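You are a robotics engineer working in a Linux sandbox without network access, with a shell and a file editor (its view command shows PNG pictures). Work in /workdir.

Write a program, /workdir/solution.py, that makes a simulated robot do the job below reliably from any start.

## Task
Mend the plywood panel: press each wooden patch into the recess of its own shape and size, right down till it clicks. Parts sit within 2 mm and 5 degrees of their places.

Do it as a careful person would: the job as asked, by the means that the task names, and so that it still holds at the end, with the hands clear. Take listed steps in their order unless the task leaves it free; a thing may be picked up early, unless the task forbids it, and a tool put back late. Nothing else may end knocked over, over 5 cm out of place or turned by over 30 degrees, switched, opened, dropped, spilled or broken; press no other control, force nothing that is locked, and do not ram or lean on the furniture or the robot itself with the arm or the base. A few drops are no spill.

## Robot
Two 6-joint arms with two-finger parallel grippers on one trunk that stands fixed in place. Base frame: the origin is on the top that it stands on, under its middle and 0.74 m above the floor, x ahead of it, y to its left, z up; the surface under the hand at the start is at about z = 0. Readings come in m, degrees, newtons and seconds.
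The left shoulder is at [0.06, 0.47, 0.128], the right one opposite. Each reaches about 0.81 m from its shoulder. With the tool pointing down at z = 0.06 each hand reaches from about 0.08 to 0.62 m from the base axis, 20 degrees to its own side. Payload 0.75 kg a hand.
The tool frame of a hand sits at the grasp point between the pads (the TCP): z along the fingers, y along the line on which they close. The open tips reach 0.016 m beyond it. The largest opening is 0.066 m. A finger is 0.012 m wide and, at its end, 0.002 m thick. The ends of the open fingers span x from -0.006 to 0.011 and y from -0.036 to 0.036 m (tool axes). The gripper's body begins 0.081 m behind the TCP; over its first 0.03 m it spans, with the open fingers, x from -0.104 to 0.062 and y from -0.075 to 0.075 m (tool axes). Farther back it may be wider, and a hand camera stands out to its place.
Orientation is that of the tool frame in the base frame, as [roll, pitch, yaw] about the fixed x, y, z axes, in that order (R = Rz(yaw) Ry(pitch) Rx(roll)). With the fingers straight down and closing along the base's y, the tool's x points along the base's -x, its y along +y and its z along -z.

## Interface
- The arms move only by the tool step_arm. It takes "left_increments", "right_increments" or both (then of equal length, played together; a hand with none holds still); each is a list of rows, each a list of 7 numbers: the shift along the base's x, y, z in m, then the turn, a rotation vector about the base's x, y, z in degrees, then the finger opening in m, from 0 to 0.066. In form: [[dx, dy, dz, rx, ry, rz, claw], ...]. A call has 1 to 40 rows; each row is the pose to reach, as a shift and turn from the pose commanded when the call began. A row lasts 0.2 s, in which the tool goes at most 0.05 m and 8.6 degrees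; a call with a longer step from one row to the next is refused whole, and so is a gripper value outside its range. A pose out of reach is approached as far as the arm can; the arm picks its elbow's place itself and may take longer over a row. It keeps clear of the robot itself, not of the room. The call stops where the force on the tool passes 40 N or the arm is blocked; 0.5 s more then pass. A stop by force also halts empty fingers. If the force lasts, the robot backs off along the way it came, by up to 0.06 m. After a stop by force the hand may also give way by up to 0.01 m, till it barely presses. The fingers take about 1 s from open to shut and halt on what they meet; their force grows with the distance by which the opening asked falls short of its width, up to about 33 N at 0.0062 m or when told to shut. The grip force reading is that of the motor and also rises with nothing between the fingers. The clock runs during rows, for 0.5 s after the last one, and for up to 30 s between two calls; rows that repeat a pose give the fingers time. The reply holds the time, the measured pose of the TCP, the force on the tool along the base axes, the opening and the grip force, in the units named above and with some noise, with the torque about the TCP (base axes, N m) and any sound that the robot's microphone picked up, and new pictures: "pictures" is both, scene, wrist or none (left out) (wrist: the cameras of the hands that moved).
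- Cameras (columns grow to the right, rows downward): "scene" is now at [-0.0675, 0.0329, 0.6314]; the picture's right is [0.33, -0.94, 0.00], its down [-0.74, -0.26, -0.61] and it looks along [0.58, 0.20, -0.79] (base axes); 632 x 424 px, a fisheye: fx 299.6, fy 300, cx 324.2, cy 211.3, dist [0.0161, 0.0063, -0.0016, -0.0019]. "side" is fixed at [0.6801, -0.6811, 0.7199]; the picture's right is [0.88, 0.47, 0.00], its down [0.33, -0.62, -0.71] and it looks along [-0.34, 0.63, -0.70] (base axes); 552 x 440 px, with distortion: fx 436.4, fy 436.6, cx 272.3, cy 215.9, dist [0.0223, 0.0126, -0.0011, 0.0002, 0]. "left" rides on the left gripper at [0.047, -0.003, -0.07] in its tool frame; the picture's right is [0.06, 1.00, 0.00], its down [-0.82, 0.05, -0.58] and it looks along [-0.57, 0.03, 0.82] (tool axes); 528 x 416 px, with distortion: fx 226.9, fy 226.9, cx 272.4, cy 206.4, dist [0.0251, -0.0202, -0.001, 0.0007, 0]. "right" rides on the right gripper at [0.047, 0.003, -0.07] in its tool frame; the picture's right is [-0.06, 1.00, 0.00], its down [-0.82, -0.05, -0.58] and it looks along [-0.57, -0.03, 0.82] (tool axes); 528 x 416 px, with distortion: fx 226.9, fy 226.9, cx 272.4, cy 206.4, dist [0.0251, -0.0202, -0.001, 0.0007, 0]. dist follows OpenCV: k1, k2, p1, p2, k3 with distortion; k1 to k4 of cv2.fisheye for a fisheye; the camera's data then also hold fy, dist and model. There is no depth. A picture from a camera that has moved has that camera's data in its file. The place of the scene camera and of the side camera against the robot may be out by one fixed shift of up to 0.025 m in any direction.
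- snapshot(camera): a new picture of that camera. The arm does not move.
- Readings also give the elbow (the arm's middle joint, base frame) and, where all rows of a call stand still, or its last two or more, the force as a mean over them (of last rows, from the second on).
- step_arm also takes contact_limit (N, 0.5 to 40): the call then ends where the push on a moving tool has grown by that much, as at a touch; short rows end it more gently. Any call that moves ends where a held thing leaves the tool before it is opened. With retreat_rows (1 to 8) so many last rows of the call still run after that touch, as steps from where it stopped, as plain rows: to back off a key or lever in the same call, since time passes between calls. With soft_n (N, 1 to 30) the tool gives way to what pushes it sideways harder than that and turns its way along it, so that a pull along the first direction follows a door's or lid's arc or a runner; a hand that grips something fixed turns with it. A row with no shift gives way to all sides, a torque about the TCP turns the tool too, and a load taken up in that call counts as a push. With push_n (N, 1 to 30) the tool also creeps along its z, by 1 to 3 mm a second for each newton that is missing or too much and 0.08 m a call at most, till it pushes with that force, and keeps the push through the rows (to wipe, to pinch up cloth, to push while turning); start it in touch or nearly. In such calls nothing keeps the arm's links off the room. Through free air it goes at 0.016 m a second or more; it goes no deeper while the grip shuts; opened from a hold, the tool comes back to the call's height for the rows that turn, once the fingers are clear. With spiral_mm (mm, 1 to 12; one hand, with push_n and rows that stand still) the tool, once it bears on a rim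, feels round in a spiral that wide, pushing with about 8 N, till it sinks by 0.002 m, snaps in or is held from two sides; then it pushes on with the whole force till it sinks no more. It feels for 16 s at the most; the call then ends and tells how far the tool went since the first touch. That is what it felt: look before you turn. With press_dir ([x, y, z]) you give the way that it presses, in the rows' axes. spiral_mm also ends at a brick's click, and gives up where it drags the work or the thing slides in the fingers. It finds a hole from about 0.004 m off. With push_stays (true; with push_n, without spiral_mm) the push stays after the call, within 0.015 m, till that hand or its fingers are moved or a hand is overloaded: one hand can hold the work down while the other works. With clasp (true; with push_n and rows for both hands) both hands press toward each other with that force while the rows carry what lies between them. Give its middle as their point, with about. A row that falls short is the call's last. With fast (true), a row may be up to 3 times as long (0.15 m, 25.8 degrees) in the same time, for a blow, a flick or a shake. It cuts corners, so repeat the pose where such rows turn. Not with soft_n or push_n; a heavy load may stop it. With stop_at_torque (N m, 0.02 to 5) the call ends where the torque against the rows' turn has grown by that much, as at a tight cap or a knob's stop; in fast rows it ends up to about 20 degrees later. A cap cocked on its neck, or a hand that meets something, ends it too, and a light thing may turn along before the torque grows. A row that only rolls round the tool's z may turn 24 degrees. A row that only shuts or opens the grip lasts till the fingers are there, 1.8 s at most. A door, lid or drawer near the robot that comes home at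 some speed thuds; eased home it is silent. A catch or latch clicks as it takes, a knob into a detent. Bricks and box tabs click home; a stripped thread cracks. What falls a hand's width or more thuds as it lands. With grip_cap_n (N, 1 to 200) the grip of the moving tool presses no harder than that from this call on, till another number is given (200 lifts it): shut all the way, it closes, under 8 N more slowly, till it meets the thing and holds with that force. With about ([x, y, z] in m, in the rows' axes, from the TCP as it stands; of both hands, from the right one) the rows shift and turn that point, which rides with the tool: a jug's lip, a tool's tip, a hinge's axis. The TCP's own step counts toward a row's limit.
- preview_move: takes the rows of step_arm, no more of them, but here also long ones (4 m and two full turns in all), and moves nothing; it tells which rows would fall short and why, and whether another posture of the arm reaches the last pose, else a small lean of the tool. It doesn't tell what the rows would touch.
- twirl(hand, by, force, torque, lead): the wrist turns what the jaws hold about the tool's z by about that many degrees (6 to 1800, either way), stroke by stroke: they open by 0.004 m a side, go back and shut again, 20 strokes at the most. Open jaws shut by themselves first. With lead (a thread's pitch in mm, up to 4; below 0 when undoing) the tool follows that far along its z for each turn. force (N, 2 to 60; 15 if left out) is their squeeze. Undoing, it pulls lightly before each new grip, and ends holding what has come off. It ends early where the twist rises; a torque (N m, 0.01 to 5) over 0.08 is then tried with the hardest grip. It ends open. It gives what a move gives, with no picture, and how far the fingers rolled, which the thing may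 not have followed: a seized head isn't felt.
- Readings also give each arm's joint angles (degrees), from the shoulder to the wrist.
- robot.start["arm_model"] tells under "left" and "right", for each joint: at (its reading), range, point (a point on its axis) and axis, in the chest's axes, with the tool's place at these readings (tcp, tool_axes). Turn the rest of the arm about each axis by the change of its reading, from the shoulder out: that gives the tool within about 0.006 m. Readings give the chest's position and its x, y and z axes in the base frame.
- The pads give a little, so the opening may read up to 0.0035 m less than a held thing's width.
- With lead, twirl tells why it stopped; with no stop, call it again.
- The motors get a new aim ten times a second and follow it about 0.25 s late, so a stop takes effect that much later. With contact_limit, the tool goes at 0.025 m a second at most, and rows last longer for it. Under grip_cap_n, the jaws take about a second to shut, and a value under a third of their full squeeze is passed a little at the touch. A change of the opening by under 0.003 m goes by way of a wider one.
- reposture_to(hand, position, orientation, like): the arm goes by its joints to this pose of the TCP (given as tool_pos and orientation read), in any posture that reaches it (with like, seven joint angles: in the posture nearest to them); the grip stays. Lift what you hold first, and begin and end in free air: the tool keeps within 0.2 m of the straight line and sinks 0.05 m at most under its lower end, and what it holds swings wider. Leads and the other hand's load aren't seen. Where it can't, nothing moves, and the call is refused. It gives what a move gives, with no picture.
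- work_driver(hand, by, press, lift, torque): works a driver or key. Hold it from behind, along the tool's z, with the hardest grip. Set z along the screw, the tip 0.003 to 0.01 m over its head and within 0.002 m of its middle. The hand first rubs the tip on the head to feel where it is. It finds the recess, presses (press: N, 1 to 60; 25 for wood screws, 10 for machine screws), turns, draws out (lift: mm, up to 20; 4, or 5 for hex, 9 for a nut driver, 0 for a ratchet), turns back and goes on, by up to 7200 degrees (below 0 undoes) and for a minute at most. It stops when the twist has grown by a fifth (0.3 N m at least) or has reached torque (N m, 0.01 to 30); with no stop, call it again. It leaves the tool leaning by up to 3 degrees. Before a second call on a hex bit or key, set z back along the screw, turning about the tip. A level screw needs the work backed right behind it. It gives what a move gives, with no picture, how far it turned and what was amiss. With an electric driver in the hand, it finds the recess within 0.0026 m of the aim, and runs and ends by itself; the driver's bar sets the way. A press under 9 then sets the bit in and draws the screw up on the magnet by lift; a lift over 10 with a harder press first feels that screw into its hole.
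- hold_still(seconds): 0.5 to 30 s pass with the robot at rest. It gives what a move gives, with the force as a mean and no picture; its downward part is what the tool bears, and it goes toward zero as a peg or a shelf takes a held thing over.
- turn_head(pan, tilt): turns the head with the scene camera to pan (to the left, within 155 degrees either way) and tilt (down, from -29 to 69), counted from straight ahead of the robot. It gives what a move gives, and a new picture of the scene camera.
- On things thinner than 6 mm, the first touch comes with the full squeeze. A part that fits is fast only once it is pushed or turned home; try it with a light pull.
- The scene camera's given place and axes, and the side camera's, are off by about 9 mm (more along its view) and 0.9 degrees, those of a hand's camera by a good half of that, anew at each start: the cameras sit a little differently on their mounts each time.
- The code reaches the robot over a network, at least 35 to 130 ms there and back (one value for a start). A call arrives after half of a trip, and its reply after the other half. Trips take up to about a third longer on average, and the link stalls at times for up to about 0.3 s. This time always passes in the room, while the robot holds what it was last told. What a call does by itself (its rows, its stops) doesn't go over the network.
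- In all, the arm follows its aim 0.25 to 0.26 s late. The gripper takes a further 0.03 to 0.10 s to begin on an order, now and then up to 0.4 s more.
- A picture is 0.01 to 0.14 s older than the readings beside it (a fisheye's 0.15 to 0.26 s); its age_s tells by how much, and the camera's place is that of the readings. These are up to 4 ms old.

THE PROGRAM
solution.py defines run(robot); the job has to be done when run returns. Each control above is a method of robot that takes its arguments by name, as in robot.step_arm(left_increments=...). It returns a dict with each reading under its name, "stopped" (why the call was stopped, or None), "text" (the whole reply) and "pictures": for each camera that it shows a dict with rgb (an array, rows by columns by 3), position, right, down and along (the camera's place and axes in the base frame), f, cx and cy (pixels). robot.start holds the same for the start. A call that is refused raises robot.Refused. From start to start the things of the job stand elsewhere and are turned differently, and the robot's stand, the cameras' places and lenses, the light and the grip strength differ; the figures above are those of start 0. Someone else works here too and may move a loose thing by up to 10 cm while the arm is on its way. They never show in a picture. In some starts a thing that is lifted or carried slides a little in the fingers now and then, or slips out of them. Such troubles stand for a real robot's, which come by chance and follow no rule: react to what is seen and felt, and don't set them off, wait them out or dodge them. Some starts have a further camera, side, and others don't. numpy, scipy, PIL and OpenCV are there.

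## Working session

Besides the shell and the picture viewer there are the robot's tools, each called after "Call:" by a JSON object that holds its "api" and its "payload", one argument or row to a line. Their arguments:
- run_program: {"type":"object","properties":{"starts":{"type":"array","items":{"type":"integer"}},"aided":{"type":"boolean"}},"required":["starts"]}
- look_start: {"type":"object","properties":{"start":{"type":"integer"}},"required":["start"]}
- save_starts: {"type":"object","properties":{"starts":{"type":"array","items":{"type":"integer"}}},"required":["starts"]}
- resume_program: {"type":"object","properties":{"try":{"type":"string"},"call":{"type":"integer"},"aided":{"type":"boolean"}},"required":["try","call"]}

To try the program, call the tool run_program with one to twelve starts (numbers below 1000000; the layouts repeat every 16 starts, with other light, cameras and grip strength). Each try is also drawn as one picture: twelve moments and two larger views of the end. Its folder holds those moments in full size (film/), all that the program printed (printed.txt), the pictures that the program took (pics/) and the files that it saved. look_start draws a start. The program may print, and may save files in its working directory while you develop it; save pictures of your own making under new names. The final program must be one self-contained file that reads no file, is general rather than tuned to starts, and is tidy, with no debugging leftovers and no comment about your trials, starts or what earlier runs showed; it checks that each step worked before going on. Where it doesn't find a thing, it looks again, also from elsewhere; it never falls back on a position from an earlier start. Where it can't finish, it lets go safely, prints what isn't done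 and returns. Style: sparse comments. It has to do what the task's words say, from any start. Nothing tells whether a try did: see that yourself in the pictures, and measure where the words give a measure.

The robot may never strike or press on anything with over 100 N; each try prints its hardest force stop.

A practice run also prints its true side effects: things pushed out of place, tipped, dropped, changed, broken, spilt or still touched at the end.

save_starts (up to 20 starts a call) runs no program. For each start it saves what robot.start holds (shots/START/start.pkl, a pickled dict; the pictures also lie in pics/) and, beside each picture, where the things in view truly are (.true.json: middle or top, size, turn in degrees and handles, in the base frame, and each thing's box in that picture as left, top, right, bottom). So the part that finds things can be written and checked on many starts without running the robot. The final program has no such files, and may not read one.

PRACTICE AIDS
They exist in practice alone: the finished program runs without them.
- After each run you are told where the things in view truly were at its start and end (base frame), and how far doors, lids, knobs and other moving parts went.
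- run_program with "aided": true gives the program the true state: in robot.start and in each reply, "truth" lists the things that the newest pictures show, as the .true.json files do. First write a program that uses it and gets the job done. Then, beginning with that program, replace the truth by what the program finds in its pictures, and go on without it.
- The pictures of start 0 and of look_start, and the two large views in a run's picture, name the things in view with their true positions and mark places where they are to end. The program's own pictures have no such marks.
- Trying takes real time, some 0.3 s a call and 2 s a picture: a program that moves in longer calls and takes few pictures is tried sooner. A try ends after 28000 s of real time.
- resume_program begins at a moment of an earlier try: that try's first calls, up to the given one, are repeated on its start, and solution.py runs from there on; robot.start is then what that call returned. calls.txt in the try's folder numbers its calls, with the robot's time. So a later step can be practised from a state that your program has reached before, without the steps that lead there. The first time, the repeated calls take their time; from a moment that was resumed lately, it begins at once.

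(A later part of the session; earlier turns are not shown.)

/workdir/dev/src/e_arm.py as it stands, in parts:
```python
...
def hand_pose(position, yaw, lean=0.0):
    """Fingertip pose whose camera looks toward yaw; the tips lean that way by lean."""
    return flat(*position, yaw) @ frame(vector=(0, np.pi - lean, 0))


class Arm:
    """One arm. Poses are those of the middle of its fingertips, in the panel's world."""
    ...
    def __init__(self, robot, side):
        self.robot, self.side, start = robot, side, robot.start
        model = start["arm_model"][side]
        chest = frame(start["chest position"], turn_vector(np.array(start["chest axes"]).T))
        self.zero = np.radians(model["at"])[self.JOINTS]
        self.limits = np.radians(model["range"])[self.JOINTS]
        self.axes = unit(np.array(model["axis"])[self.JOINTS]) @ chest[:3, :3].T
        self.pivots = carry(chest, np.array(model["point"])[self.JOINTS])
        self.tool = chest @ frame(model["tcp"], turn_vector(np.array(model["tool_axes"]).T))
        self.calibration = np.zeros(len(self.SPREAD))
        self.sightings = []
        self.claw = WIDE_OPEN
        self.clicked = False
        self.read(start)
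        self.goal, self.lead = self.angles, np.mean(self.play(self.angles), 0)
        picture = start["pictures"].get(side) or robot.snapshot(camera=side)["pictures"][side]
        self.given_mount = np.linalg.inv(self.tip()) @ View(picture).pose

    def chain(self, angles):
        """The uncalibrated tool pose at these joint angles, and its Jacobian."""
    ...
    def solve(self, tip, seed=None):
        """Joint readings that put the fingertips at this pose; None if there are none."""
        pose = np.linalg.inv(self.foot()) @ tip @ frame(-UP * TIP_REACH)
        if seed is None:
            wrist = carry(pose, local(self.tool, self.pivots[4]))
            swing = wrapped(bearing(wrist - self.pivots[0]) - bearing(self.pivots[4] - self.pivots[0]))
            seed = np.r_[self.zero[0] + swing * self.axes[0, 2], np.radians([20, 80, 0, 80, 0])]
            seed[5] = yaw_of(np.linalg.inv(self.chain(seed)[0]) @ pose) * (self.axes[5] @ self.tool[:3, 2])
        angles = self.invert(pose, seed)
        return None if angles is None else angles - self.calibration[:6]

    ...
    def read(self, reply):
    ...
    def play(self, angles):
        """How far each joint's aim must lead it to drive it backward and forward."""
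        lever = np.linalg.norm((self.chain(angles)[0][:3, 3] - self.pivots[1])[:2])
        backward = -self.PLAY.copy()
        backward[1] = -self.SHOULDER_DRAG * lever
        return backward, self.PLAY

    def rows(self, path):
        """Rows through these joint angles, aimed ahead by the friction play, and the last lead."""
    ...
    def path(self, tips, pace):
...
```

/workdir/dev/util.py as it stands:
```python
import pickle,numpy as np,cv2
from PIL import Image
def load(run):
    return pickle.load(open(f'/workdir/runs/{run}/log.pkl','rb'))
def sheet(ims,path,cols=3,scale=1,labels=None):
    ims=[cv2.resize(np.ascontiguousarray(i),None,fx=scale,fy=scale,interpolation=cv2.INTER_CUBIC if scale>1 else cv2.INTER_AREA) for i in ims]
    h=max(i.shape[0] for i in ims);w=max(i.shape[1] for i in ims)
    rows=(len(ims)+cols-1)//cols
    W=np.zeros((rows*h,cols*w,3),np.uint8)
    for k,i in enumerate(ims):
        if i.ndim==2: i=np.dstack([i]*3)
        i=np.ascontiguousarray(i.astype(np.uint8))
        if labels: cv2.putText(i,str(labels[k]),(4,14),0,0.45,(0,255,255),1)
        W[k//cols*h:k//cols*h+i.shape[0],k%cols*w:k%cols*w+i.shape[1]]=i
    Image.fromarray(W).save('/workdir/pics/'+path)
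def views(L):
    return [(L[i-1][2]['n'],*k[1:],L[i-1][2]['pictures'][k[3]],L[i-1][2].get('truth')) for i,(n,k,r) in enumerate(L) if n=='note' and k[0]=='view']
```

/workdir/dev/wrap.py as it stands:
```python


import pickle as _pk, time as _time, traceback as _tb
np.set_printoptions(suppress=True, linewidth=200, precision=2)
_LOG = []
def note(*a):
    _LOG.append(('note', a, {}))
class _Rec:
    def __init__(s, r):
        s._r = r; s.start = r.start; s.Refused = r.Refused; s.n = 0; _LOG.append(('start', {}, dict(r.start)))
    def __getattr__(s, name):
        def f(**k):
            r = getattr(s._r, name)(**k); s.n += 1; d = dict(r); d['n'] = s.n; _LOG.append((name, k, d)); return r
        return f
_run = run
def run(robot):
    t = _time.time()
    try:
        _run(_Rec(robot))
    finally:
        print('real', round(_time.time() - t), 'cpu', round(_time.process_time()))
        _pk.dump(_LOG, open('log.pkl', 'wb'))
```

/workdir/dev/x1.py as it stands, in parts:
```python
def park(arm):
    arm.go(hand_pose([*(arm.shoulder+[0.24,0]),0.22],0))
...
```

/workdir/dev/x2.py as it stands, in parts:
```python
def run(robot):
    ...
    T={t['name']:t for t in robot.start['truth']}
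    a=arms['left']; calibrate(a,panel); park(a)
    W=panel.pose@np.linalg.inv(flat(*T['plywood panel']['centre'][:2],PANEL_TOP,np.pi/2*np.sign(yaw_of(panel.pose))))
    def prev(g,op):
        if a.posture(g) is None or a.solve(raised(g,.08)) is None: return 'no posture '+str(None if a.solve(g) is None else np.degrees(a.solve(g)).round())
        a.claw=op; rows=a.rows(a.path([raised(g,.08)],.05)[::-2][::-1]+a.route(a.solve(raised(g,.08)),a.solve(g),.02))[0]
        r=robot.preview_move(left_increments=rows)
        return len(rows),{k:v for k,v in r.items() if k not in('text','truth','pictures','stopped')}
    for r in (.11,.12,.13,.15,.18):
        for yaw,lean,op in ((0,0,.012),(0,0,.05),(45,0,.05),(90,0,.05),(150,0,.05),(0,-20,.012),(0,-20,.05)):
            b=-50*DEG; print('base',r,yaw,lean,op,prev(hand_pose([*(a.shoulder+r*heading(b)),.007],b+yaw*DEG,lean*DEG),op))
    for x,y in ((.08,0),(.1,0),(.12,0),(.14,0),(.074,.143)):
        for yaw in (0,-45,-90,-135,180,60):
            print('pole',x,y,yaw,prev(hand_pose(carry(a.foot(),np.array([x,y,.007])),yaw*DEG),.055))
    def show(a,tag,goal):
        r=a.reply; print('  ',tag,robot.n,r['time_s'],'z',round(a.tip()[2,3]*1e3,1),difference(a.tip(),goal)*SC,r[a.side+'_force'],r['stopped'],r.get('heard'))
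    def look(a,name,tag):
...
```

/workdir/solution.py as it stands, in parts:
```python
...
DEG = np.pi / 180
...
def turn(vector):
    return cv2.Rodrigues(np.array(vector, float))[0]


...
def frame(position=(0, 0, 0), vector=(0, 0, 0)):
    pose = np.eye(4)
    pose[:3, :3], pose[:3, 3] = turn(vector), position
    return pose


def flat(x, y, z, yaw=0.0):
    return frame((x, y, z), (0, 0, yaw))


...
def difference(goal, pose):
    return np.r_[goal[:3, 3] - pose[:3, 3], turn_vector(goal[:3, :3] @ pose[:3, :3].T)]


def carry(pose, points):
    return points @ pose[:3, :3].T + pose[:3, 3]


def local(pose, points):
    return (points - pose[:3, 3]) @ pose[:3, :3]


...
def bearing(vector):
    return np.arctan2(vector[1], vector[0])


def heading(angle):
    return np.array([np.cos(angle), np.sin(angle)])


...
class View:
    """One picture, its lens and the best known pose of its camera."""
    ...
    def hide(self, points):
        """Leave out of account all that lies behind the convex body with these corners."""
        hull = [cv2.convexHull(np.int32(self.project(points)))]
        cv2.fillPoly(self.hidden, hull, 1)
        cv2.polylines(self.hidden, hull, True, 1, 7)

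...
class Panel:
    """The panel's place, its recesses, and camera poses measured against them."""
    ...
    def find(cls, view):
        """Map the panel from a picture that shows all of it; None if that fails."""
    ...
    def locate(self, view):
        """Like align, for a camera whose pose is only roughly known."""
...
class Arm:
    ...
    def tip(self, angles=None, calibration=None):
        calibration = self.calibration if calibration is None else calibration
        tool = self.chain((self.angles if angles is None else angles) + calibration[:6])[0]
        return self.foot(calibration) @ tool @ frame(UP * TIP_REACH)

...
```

```bash
cd /workdir/dev; grep -E "^base 0.1[12] 0 (0|-20) 0.012" ../runs/007_start0/printed.txt; python3 - <<'E'
p='/workdir/dev/src/e_arm.py'; s=open(p).read()
s=s.replace('''        lever = np.linalg.norm((self.chain(angles)[0][:3, 3] - self.pivots[1])[:2])
''','''        lever = np.linalg.norm((carry(self.chain(angles)[0], self.wrist) - self.pivots[1])[:2])
''').replace('''        self.calibration = np.zeros(len''','''        self.wrist = local(self.tool, self.pivots[4])
        self.calibration = np.zeros(len''').replace("carry(pose, local(self.tool, self.pivots[4]))","carry(pose, self.wrist)")
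open(p,'w').write(s)
E
cat > x3.py <<'E'
import re
def run(robot):
    a=Arm(robot,'right'); park(a); print(a.wrist,np.degrees(a.limits),a.pivots)
    b=10*DEG; a.claw=.034
    def rmin(R,z):
        def g(r):
            p=np.eye(4); p[:3,:3]=R; p[:3,3]=[*(a.shoulder+r*heading(b)),z]; return p
        rs=np.arange(.22,.085,-.005); Q=[a.solve(g(r)) for r in rs]
        if any(q is None for q in Q): return 'noIK'
        pre=a.path([g(.26)],.05)[::-3][::-1]
        r=robot.preview_move(right_increments=a.rows(pre+Q)[0]); t=r.get('right hand would fall short')
        if not t: return '<90'
        i=int(re.search(r'\d+',t).group())-len(pre)-1
        return f"{rs[max(i-1,0)]*1e3:.0f}{'' if 'body' in t else '*'+t[t.index('(')+8:][:40]}{'?' if i<=0 else ''} {np.degrees(Q[max(i-1,0)]).round()[1:5]}"
    for yaw in (0,30,60,90,120,150,168):
        for lean in (10,0,-15,-30,-45):
            R=(flat(0,0,0,b)@frame(vector=(0,-lean*DEG,0))@hand_pose((0,0,0),yaw*DEG))[:3,:3]
            print('yaw',yaw,'radial lean',lean,rmin(R,.008),'|',rmin(R,.03))
    for yaw in (60,90,120):
        for lean in (-30,30):
            R=hand_pose((0,0,0),b+yaw*DEG,lean*DEG)[:3,:3]
            print('yaw',yaw,'own lean',lean,rmin(R,.008),'|',rmin(R,.03))
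E
(cat src/[a-e]_*.py; sed -n '1,/^SC=/p' x1.py; cat x3.py wrap.py) > ../solution.py
```

```text
base 0.11 0 0 0.012 (10, {'left hand would fall short': "row 6, 7, 8, 9, 10 (row 6: the arm would meet the robot's body; short by 0.016 m and 1.0 degrees; no clear posture reaches the last pose from here)"})
base 0.11 0 -20 0.012 (10, {'left hand would fall short': "row 6, 7, 8, 9, 10 (row 6: the arm would meet the robot's body; short by 0.015 m and 1.0 degrees; no clear posture reaches the last pose from here)"})
base 0.12 0 0 0.012 (10, {'left hand would fall short': "row 6, 7, 8, 9, 10 (row 6: the arm would meet the robot's body; short by 0.016 m and 1.0 degrees; no clear posture reaches the last pose from here)"})
base 0.12 0 -20 0.012 (10, {'left hand would fall short': "row 6, 7, 8, 9, 10 (row 6: the arm would meet the robot's body; short by 0.013 m and 1.0 degrees; no clear posture reaches the last pose from here)"})
```

Call:
{"api": "run_program", "payload": {
  "starts": [7],
  "aided": true
}}

```text
start 7: the program ran to its end; ended at 19 s after 83 calls; force stops 0; side effects: none; picture: runs/008_start7/film.png
truly, at the start (base frame, m): large boat patch middle [0.435, -0.441, 0.008], turned -84.0 degrees; small round patch middle [0.176, -0.482, 0.008], turned -12.0 degrees; small butterfly patch middle [0.13, 0.357, 0.008], turned -50.0 degrees; tiny boat patch middle [0.276, 0.242, 0.008], turned 70.0 degrees; large round patch middle [0.332, 0.355, 0.008], turned 57.0 degrees; medium round patch middle [0.353, -0.553, 0.008], turned 102.0 degrees; small boat patch middle [0.345, -0.436, 0.008], turned -150.0 degrees; medium boat patch middle [0.59, 0.179, 0.008], turned 25.0 degrees; large butterfly patch middle [0.369, 0.232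, 0.008], turned -130.0 degrees; plywood panel middle [0.35, -0.13, 0.009], turned -90.0 degrees
truly, at the end (base frame, m): large boat patch middle [0.435, -0.441, 0.008], turned -84.0 degrees; small round patch middle [0.176, -0.482, 0.008], turned -12.0 degrees; small butterfly patch middle [0.13, 0.357, 0.008], turned -50.0 degrees; tiny boat patch middle [0.276, 0.242, 0.008], turned 70.0 degrees; large round patch middle [0.332, 0.355, 0.008], turned 57.0 degrees; medium round patch middle [0.353, -0.553, 0.008], turned 102.0 degrees; small boat patch middle [0.345, -0.436, 0.008], turned -150.0 degrees; medium boat patch middle [0.59, 0.179, 0.008], turned 25.0 degrees; large butterfly patch middle [0.369, 0.232, 0.008], turned -130.0 degrees; plywood panel middle [0.35, -0.13, 0.009], turned -90.0 degrees
.  -0.  69.] | 135 [ -5. 141.  -0.  74.]
yaw 30 radial lean -45 130 [ 11. 135.  -0.  79.] | 130 [  7. 134.  -0.  83.]
yaw 60 radial lean 10 190 [-24. 157.  -0.  37.] | 190 [-28. 155.  -0.  44.]
yaw 60 radial lean 0 180 [-18. 152.  -0.  46.] | 175 [-23. 150.  -0.  53.]
yaw 60 radial lean -15 160 [-10. 146.  -0.  59.] | 155 [-14. 145.  -0.  65.]
yaw 60 radial lean -30 145 [  1. 140.  -0.  69.] | 145 [ -3. 139.  -0.  75.]
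yaw 60 radial lean -45 140 [ 12. 133.  -0.  79.] | 140 [  9. 132.  -0.  84.]
yaw 90 radial lean 10 205 [-20. 154.  -0.  36.] | 185 [-29. 155.  -0.  44.]
yaw 90 radial lean 0 175 [-19. 153.  -0.  46.] | 175 [-23. 150.  -0.  53.]
yaw 90 radial lean -15 155 [-10. 147.  -0.  59.] | 155 [-14. 145.  -0.  64.]
yaw 90 radial lean -30 140 [ -0. 141.  -0.  69.] | 145 [ -3. 139.  -0.  75.]
yaw 90 radial lean -45 135 [ 12. 134.  -0.  79.] | 135 [  8. 133.  -0.  84.]
yaw 120 radial lean 10 195 [-22. 156.  -0.  36.] | 185 [-29. 155.  -0.  44.]
yaw 120 radial lean 0 175 [-19. 153.  -0.  46.] | 170 [-24. 151.  -0.  53.]
yaw 120 radial lean -15 155 [-10. 147.  -0.  59.] | 150 [-15. 146.  -0.  65.]
yaw 120 radial lean -30 135 [ -1. 142.  -0.  69.] | 135 [ -5. 141.  -0.  74.]
yaw 120 radial lean -45 125 [ 11. 136.  -0.  78.] | 125 [  7. 136.  -0.  83.]
yaw 150 radial lean 10 180 [-26. 159.  -0.  37.] | 170 [-33. 158.  -0.  46.]
yaw 150 radial lean 0 160 [-23. 155.  -0.  47.] | 155 [-28. 154.  -0.  54.]
yaw 150 radial lean -15 140 [-13. 150.  -0.  59.] | 140 [-18. 148.  -0.  65.]
yaw 150 radial lean -30 125 [ -2. 144.  -0.  68.] | 125 [ -7. 143.  -0.  74.]
yaw 150 radial lean -45 115 [  9. 138.  -0.  77.] | 120 [  6. 137.  -0.  83.]
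yaw 168 radial lean 10 190 [-24. 157.  -0.  37.] | 165 [-35. 158.  -0.  46.]
yaw 168 radial lean 0 155 [-24. 156.  -0.  47.] | 140 [-32. 156.  -0.  56.]
yaw 168 radial lean -15 125 [-16. 152.  -0.  59.] | 125 [-21. 150.  -0.  65.]
yaw 168 radial lean -30 110 [ -5. 147.  -0.  68.] | 115 [ -8. 145.  -0.  74.]
yaw 168 radial lean -45 105 [  8. 140.  -0.  76.] | 115 [  5. 138.  -0.  82.]
yaw 60 own lean -30 160 [ -2. 144. -19.  65.] | 155 [ -7. 143. -18.  70.]
yaw 60 own lean 30 205 [-12. 155.  43.  47.] | 190 [-20. 155.  38.  54.]
yaw 90 own lean -30 180 [ -6. 149. -30.  58.] | 170 [-12. 149. -28.  64.]
yaw 90 own lean 30 180 [ -6. 149.  30.  58.] | 165 [-13. 149.  28.  64.]
yaw 120 own lean -30 210 [-11. 154. -43.  47.] | 195 [-19. 154. -39.  53.]
yaw 120 own lean 30 155 [ -3. 145.  19.  64.] | 155 [ -7. 143.  18.  70.]
real 64 cpu 7
```

```bash
cd /workdir/dev; head -25 ../runs/008_start7/printed.txt; cat > sh2.py <<'E'
from util import *
ims=[]
for s in (7,10,6,8):
    d=pickle.load(open(f'../shots/{s}/start.pkl','rb'))
    print(s,list(d['pictures']),d['arm_model']['right']['point'][:2])
    if 'side' in d['pictures']: ims.append(d['pictures']['side']['rgb'])
ims.append(np.array(Image.open('../shots/0/pics/000_side.png'))[...,:3])
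sheet(ims[:2],'a1.png',2,1.6)
E
python3 sh2.py
```

```text
[-0.   0.  -0.2] [[-175.  175.]
 [-104.   70.]
 [   2.  178.]
 [-175.  175.]
 [-105.  126.]
 [-175.  175.]] [[ 0.06 -0.47  0.08]
 [ 0.06 -0.47  0.13]
 [ 0.14 -0.37  0.41]
 [ 0.26 -0.22  0.44]
 [ 0.33 -0.14  0.46]
 [ 0.32 -0.14  0.35]]
yaw 0 radial lean 10 170 [-29. 160.   0.  38.] | 145 [-41. 161.   0.  50.]
yaw 0 radial lean 0 140 [-27. 159.  -0.  49.] | 130 [-35. 158.   0.  57.]
yaw 0 radial lean -15 120 [-17. 153.  -0.  59.] | 125 [-21. 150.  -0.  65.]
yaw 0 radial lean -30 115 [ -4. 146.  -0.  68.] | 120 [ -7. 144.  -0.  74.]
yaw 0 radial lean -45 105 [  8. 140.  -0.  76.] | 120 [  6. 137.  -0.  83.]
yaw 30 radial lean 10 180 [-26. 159.  -0.  37.] | 175 [-32. 157.  -0.  45.]
yaw 30 radial lean 0 165 [-21. 155.  -0.  47.] | 160 [-27. 153.  -0.  54.]
yaw 30 radial lean -15 150 [-11. 148.  -0.  59.] | 145 [-16. 147.  -0.  65.]
yaw 30 radial lean -30 135 [ -1. 142.  -0.  69.] | 135 [ -5. 141.  -0.  74.]
yaw 30 radial lean -45 130 [ 11. 135.  -0.  79.] | 130 [  7. 134.  -0.  83.]
yaw 60 radial lean 10 190 [-24. 157.  -0.  37.] | 190 [-28. 155.  -0.  44.]
yaw 60 radial lean 0 180 [-18. 152.  -0.  46.] | 175 [-23. 150.  -0.  53.]
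yaw 60 radial lean -15 160 [-10. 146.  -0.  59.] | 155 [-14. 145.  -0.  65.]
yaw 60 radial lean -30 145 [  1. 140.  -0.  69.] | 145 [ -3. 139.  -0.  75.]
7 ['scene', 'right', 'left', 'side'] [[0.06, -0.47, -0.048], [0.06, -0.47, 0.0]]
10 ['scene', 'right', 'left', 'side'] [[0.06, -0.47, -0.048], [0.06, -0.47, 0.0]]
6 ['scene', 'right', 'left', 'side'] [[0.06, -0.47, -0.048], [0.06, -0.47, 0.0]]
8 ['scene', 'right', 'left', 'side'] [[0.06, -0.47, -0.048], [0.06, -0.47, 0.0]]
```

View /workdir/pics/a1.png

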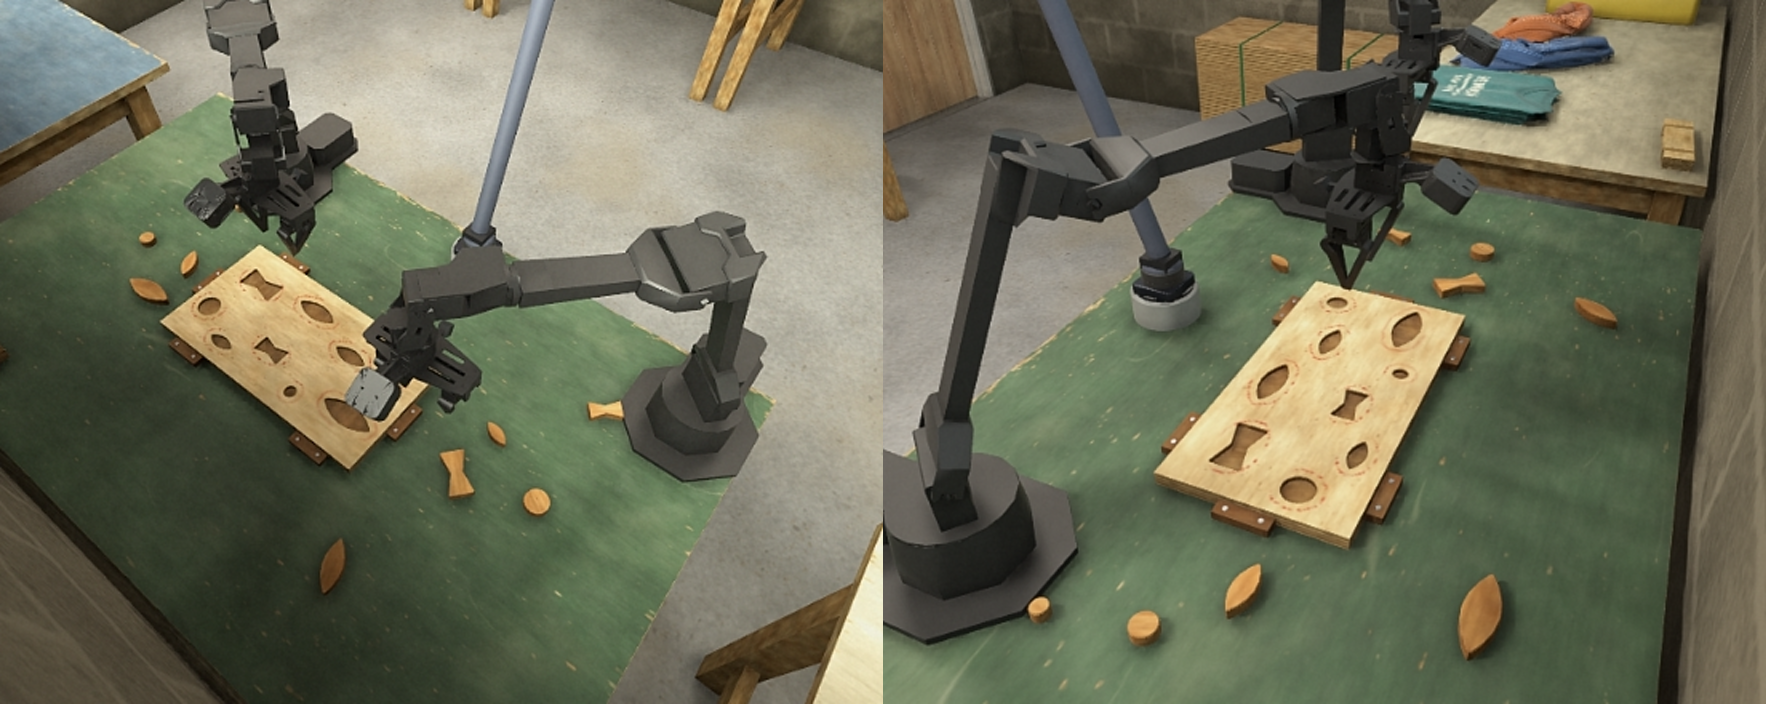

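```bash
cd /workdir/dev; python3 - <<'E'
s=open('x2.py').read()
a=s.index("    for r in (.11"); b=s.index("    def show")
open('x2.py','w').write(s[:a]+s[b:])
E
(cat src/[a-e]_*.py; sed -n '1,/^SC=/p' x1.py; cat x2.py wrap.py) > ../solution.py
cat > t_off.py <<'E'
from t_panel import *
class R: pass
for s in range(16):
    d=pickle.load(open(f'../shots/{s}/start.pkl','rb')); v=View(d['pictures']['scene']); P=Panel.find(v); r=R(); r.start=d; o=f'{s}'
    for h in('left','right'):
        a=Arm(r,h); w=View(d['pictures'][h]); g=w.pose
        for side in (1,-1): w.hide(carry(a.tip(), (a.FINGER + [0, .033, 0]) * [1, side, 1]))
        q=P.locate(w); b=bearing(a.tip()[:2,3]-a.shoulder); e=difference(w.pose,g)[3:]@turn((0,0,b))/DEG
        o+=f' | {q[0]} {q[1]:.2f} roll {e[0]:.1f} pitch {e[1]:.1f} yaw {e[2]:.1f}'
    print(o,a.given_mount[:3,3]*1e3,a.given_mount[:3,2],w.focal,w.rgb.shape)
E
python3 t_off.py
```

```text
0 | 182 0.95 roll 2.9 pitch -0.7 yaw -1.2 | 524 0.92 roll -3.8 pitch -1.4 yaw 0.3 [ 47.79   3.17 -86.06] [-0.57 -0.03  0.82] [226.9 226.9] (416, 528, 3)
1 | 419 1.00 roll 2.4 pitch 0.0 yaw 1.7 | 332 0.97 roll -1.9 pitch -1.1 yaw -0.4 [ 47.99   3.12 -85.56] [-0.57 -0.03  0.82] [226.9 226.9] (416, 528, 3)
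2 | 238 0.96 roll -1.0 pitch 1.7 yaw 0.1 | 461 0.90 roll 1.5 pitch -2.4 yaw -0.7 [ 47.37   3.53 -85.48] [-0.57 -0.04  0.82] [226.9 226.9] (416, 528, 3)
3 | 308 0.93 roll 1.9 pitch 1.5 yaw -3.7 | 471 0.92 roll 0.9 pitch -1.2 yaw 0.7 [ 47.63   2.07 -85.74] [-0.57 -0.04  0.82] [226.9 226.9] (416, 528, 3)
4 | 357 0.93 roll -5.4 pitch 0.1 yaw 0.6 | 357 0.99 roll -0.8 pitch -1.6 yaw 3.0 [ 46.16   2.64 -85.43] [-0.57 -0.03  0.82] [226.9 226.9] (416, 528, 3)
5 | 401 0.99 roll -1.7 pitch -3.3 yaw -3.8 | 372 0.95 roll -1.0 pitch -0.9 yaw -2.6 [ 47.09   2.04 -85.77] [-0.57 -0.03  0.82] [226.9 226.9] (416, 528, 3)
6 | 302 0.98 roll -2.4 pitch -1.7 yaw -1.7 | 499 0.92 roll -2.2 pitch 1.0 yaw 2.9 [ 48.45   3.3  -85.02] [-0.57 -0.03  0.82] [226.9 226.9] (416, 528, 3)
7 | 168 0.97 roll 0.3 pitch 0.8 yaw 1.7 | 503 0.98 roll -4.6 pitch -0.7 yaw -3.1 [ 46.96   2.69 -85.87] [-0.57 -0.03  0.82] [226.9 226.9] (416, 528, 3)
8 | 168 0.95 roll 2.5 pitch -0.1 yaw -2.4 | 374 0.98 roll 0.2 pitch 1.1 yaw -2.0 [ 47.45   3.57 -85.58] [-0.57 -0.03  0.82] [226.9 226.9] (416, 528, 3)
9 | 228 0.99 roll 4.4 pitch 2.0 yaw -2.5 | 343 0.99 roll 1.9 pitch -0.7 yaw 2.1 [ 47.43   3.43 -85.92] [-0.57 -0.03  0.82] [226.9 226.9] (416, 528, 3)
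10 | 346 0.99 roll 0.7 pitch -4.0 yaw 4.4 | 377 0.96 roll 2.8 pitch -0.1 yaw 1.0 [ 46.55   3.21 -85.7 ] [-0.57 -0.03  0.82] [226.9 226.9] (416, 528, 3)
11 | 432 0.98 roll 2.6 pitch -4.3 yaw 2.4 | 355 0.98 roll -1.0 pitch -0.3 yaw 3.3 [ 47.67   2.45 -85.54] [-0.57 -0.03  0.82] [226.9 226.9] (416, 528, 3)
12 | 248 0.96 roll 0.1 pitch -0.0 yaw 2.9 | 408 0.98 roll 3.8 pitch -0.1 yaw -0.9 [ 47.57   3.15 -85.77] [-0.57 -0.04  0.82] [226.9 226.9] (416, 528, 3)
13 | 244 0.97 roll 2.1 pitch 2.5 yaw 2.2 | 569 1.00 roll -1.3 pitch -0.4 yaw -2.4 [ 46.39   2.58 -85.8 ] [-0.57 -0.03  0.82] [226.9 226.9] (416, 528, 3)
14 | 271 1.00 roll -1.1 pitch 1.4 yaw 0.8 | 426 0.99 roll 2.8 pitch -1.1 yaw 2.0 [ 46.33   2.55 -85.8 ] [-0.57 -0.03  0.82] [226.9 226.9] (416, 528, 3)
15 | 345 0.97 roll -1.9 pitch 1.1 yaw 1.8 | 490 0.97 roll -1.9 pitch -1.1 yaw 0.4 [ 46.39   2.71 -85.64] [-0.57 -0.04  0.82] [226.9 226.9] (416, 528, 3)
```

Call:
{"api": "run_program", "payload": {
  "starts": [0],
  "aided": true
}}

```text
start 0: the program ran to its end; ended at 65 s after 33 calls; force stops 0; side effects: none; picture: runs/009_start0/film.png
truly, at the start (base frame, m): large boat patch middle [0.564, -0.307, 0.008], turned -31.0 degrees; small round patch middle [0.23, -0.389, 0.008], turned -51.0 degrees; small butterfly patch middle [0.275, 0.369, 0.008], turned 8.0 degrees; tiny boat patch middle [0.28, 0.276, 0.008], turned -122.0 degrees; large round patch middle [0.351, 0.288, 0.008], turned -70.0 degrees; medium round patch middle [0.574, -0.389, 0.008], turned 75.0 degrees; small boat patch middle [0.473, -0.365, 0.008], turned -111.0 degrees; medium boat patch middle [0.641, 0.06, 0.008], turned -147.0 degrees; large butterfly patch middle [0.462, 0.292, 0.008], turned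 68.0 degrees; plywood panel middle [0.35, -0.08, 0.009], turned -90.0 degrees
truly, at the end (base frame, m): large boat patch middle [0.564, -0.307, 0.008], turned -31.0 degrees; small round patch middle [0.23, -0.389, 0.008], turned -51.0 degrees; small butterfly patch middle [0.275, 0.369, 0.008], turned 8.0 degrees; tiny boat patch middle [0.28, 0.276, 0.008], turned -122.0 degrees; large round patch middle [0.351, 0.288, 0.008], turned -70.0 degrees; medium round patch middle [0.574, -0.389, 0.008], turned 75.0 degrees; small boat patch middle [0.473, -0.365, 0.008], turned -111.0 degrees; medium boat patch middle [0.639, 0.064, 0.008], turned -151.0 degrees; large butterfly patch middle [0.462, 0.292, 0.008], turned 68.0 degrees; plywood panel middle [0.35, -0.08, 0.009], turned -90.0 degrees
left 598 0.98 [-9.84 -8.48  0.67  0.73 -2.56 -1.71] reach [-0.2   2.13  1.85  0.34  0.17 -0.31]
left 572 0.96 [-0.17 -3.61 -1.45  0.33 -0.47  0.1 ] reach [-4.44 -1.52 -4.16  0.02  1.09 -0.1 ]
left 212 0.87 [ 3.22 -4.15 -0.82  0.14  0.09  0.  ] reach [ 0.63 -0.63  0.53  0.08  0.28 -0.4 ]
left 419 0.98 [0.09 0.27 0.47 0.   0.25 0.02] reach [ 0.7  -1.37  0.82  1.17 -0.87  0.05]
left 359 0.97 [-0.62 -0.61  0.74 -0.04 -0.04  0.01] reach [ 2.82  1.15 -0.55  0.07 -0.38  0.17]
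left 272 0.93 [ 0.34 -0.51  1.1  -0.    0.08  0.07] reach [-3.45  1.3  -2.75  0.59  0.25 -0.01]
left 589 0.92 [ 0.03  0.08 -0.41 -0.06 -0.04 -0.12] reach [-0.83 -3.74 -0.19  0.18  0.85  0.21]
[  0.9    0.06   0.02  -2.83  -0.9   -0.17   1.39   4.34  -0.54   0.04   0.22  -0.03 -17.07 -10.9    0.06   0.03   0.03  -0.1 ]
lean 39 [34.08 57.37 42.61  2.82 41.84  0.14]
   above 20 48.0 z 25.1 [ 1.39 -0.3   6.34 -0.12 -0.08 -0.05] [6.4, -4.3, 5.5] None None
      [([0.641, 0.06, 0.008], -147.0, 0, [0.0, 0.015])]
   touch 22 50.4 z 20.3 [ 2.65 -1.49  1.57 -0.57 -1.1  -0.14] [13.1, -7.8, 12.1] None None
      [([0.641, 0.06, 0.007], -147.0, 0, [0.0, 0.015])]
   drag 24 53.3 z 10.5 [-1.25  1.8  -8.3   0.22 -0.07  0.04] [22.6, -14.5, -4.4] None None
      [([0.639, 0.064, 0.008], -151.0, 0, [0.0, 0.015])]
   drag 26 56.0 z 10.8 [-1.41  1.39 -7.97  0.01 -0.17 -0.21] [18.7, -12.8, -4.1] None None
      [([0.639, 0.064, 0.008], -151.0, 0, [0.0, 0.015])]
   drag 28 59.0 z 9.7 [-1.38  2.91 -9.08  0.18 -0.23  0.05] [17.8, -9.8, -5.1] None None
      [([0.639, 0.064, 0.008], -151.0, 0, [0.0, 0.015])]
   drag 30 61.9 z 10.1 [-1.1   1.53 -8.68  0.14  0.05 -0.16] [14.6, -10.8, -5.1] None None
      [([0.639, 0.064, 0.008], -151.0, 0, [0.0, 0.015])]
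   up 32 64.1 z 64.5 [-0.22  1.67 -4.23  0.4  -0.01 -0.14] [-2.0, 1.4, -8.8] None None
      [([0.639, 0.064, 0.008], -151.0, 0, [0.0, 0.015])]
real 77 cpu 2
```

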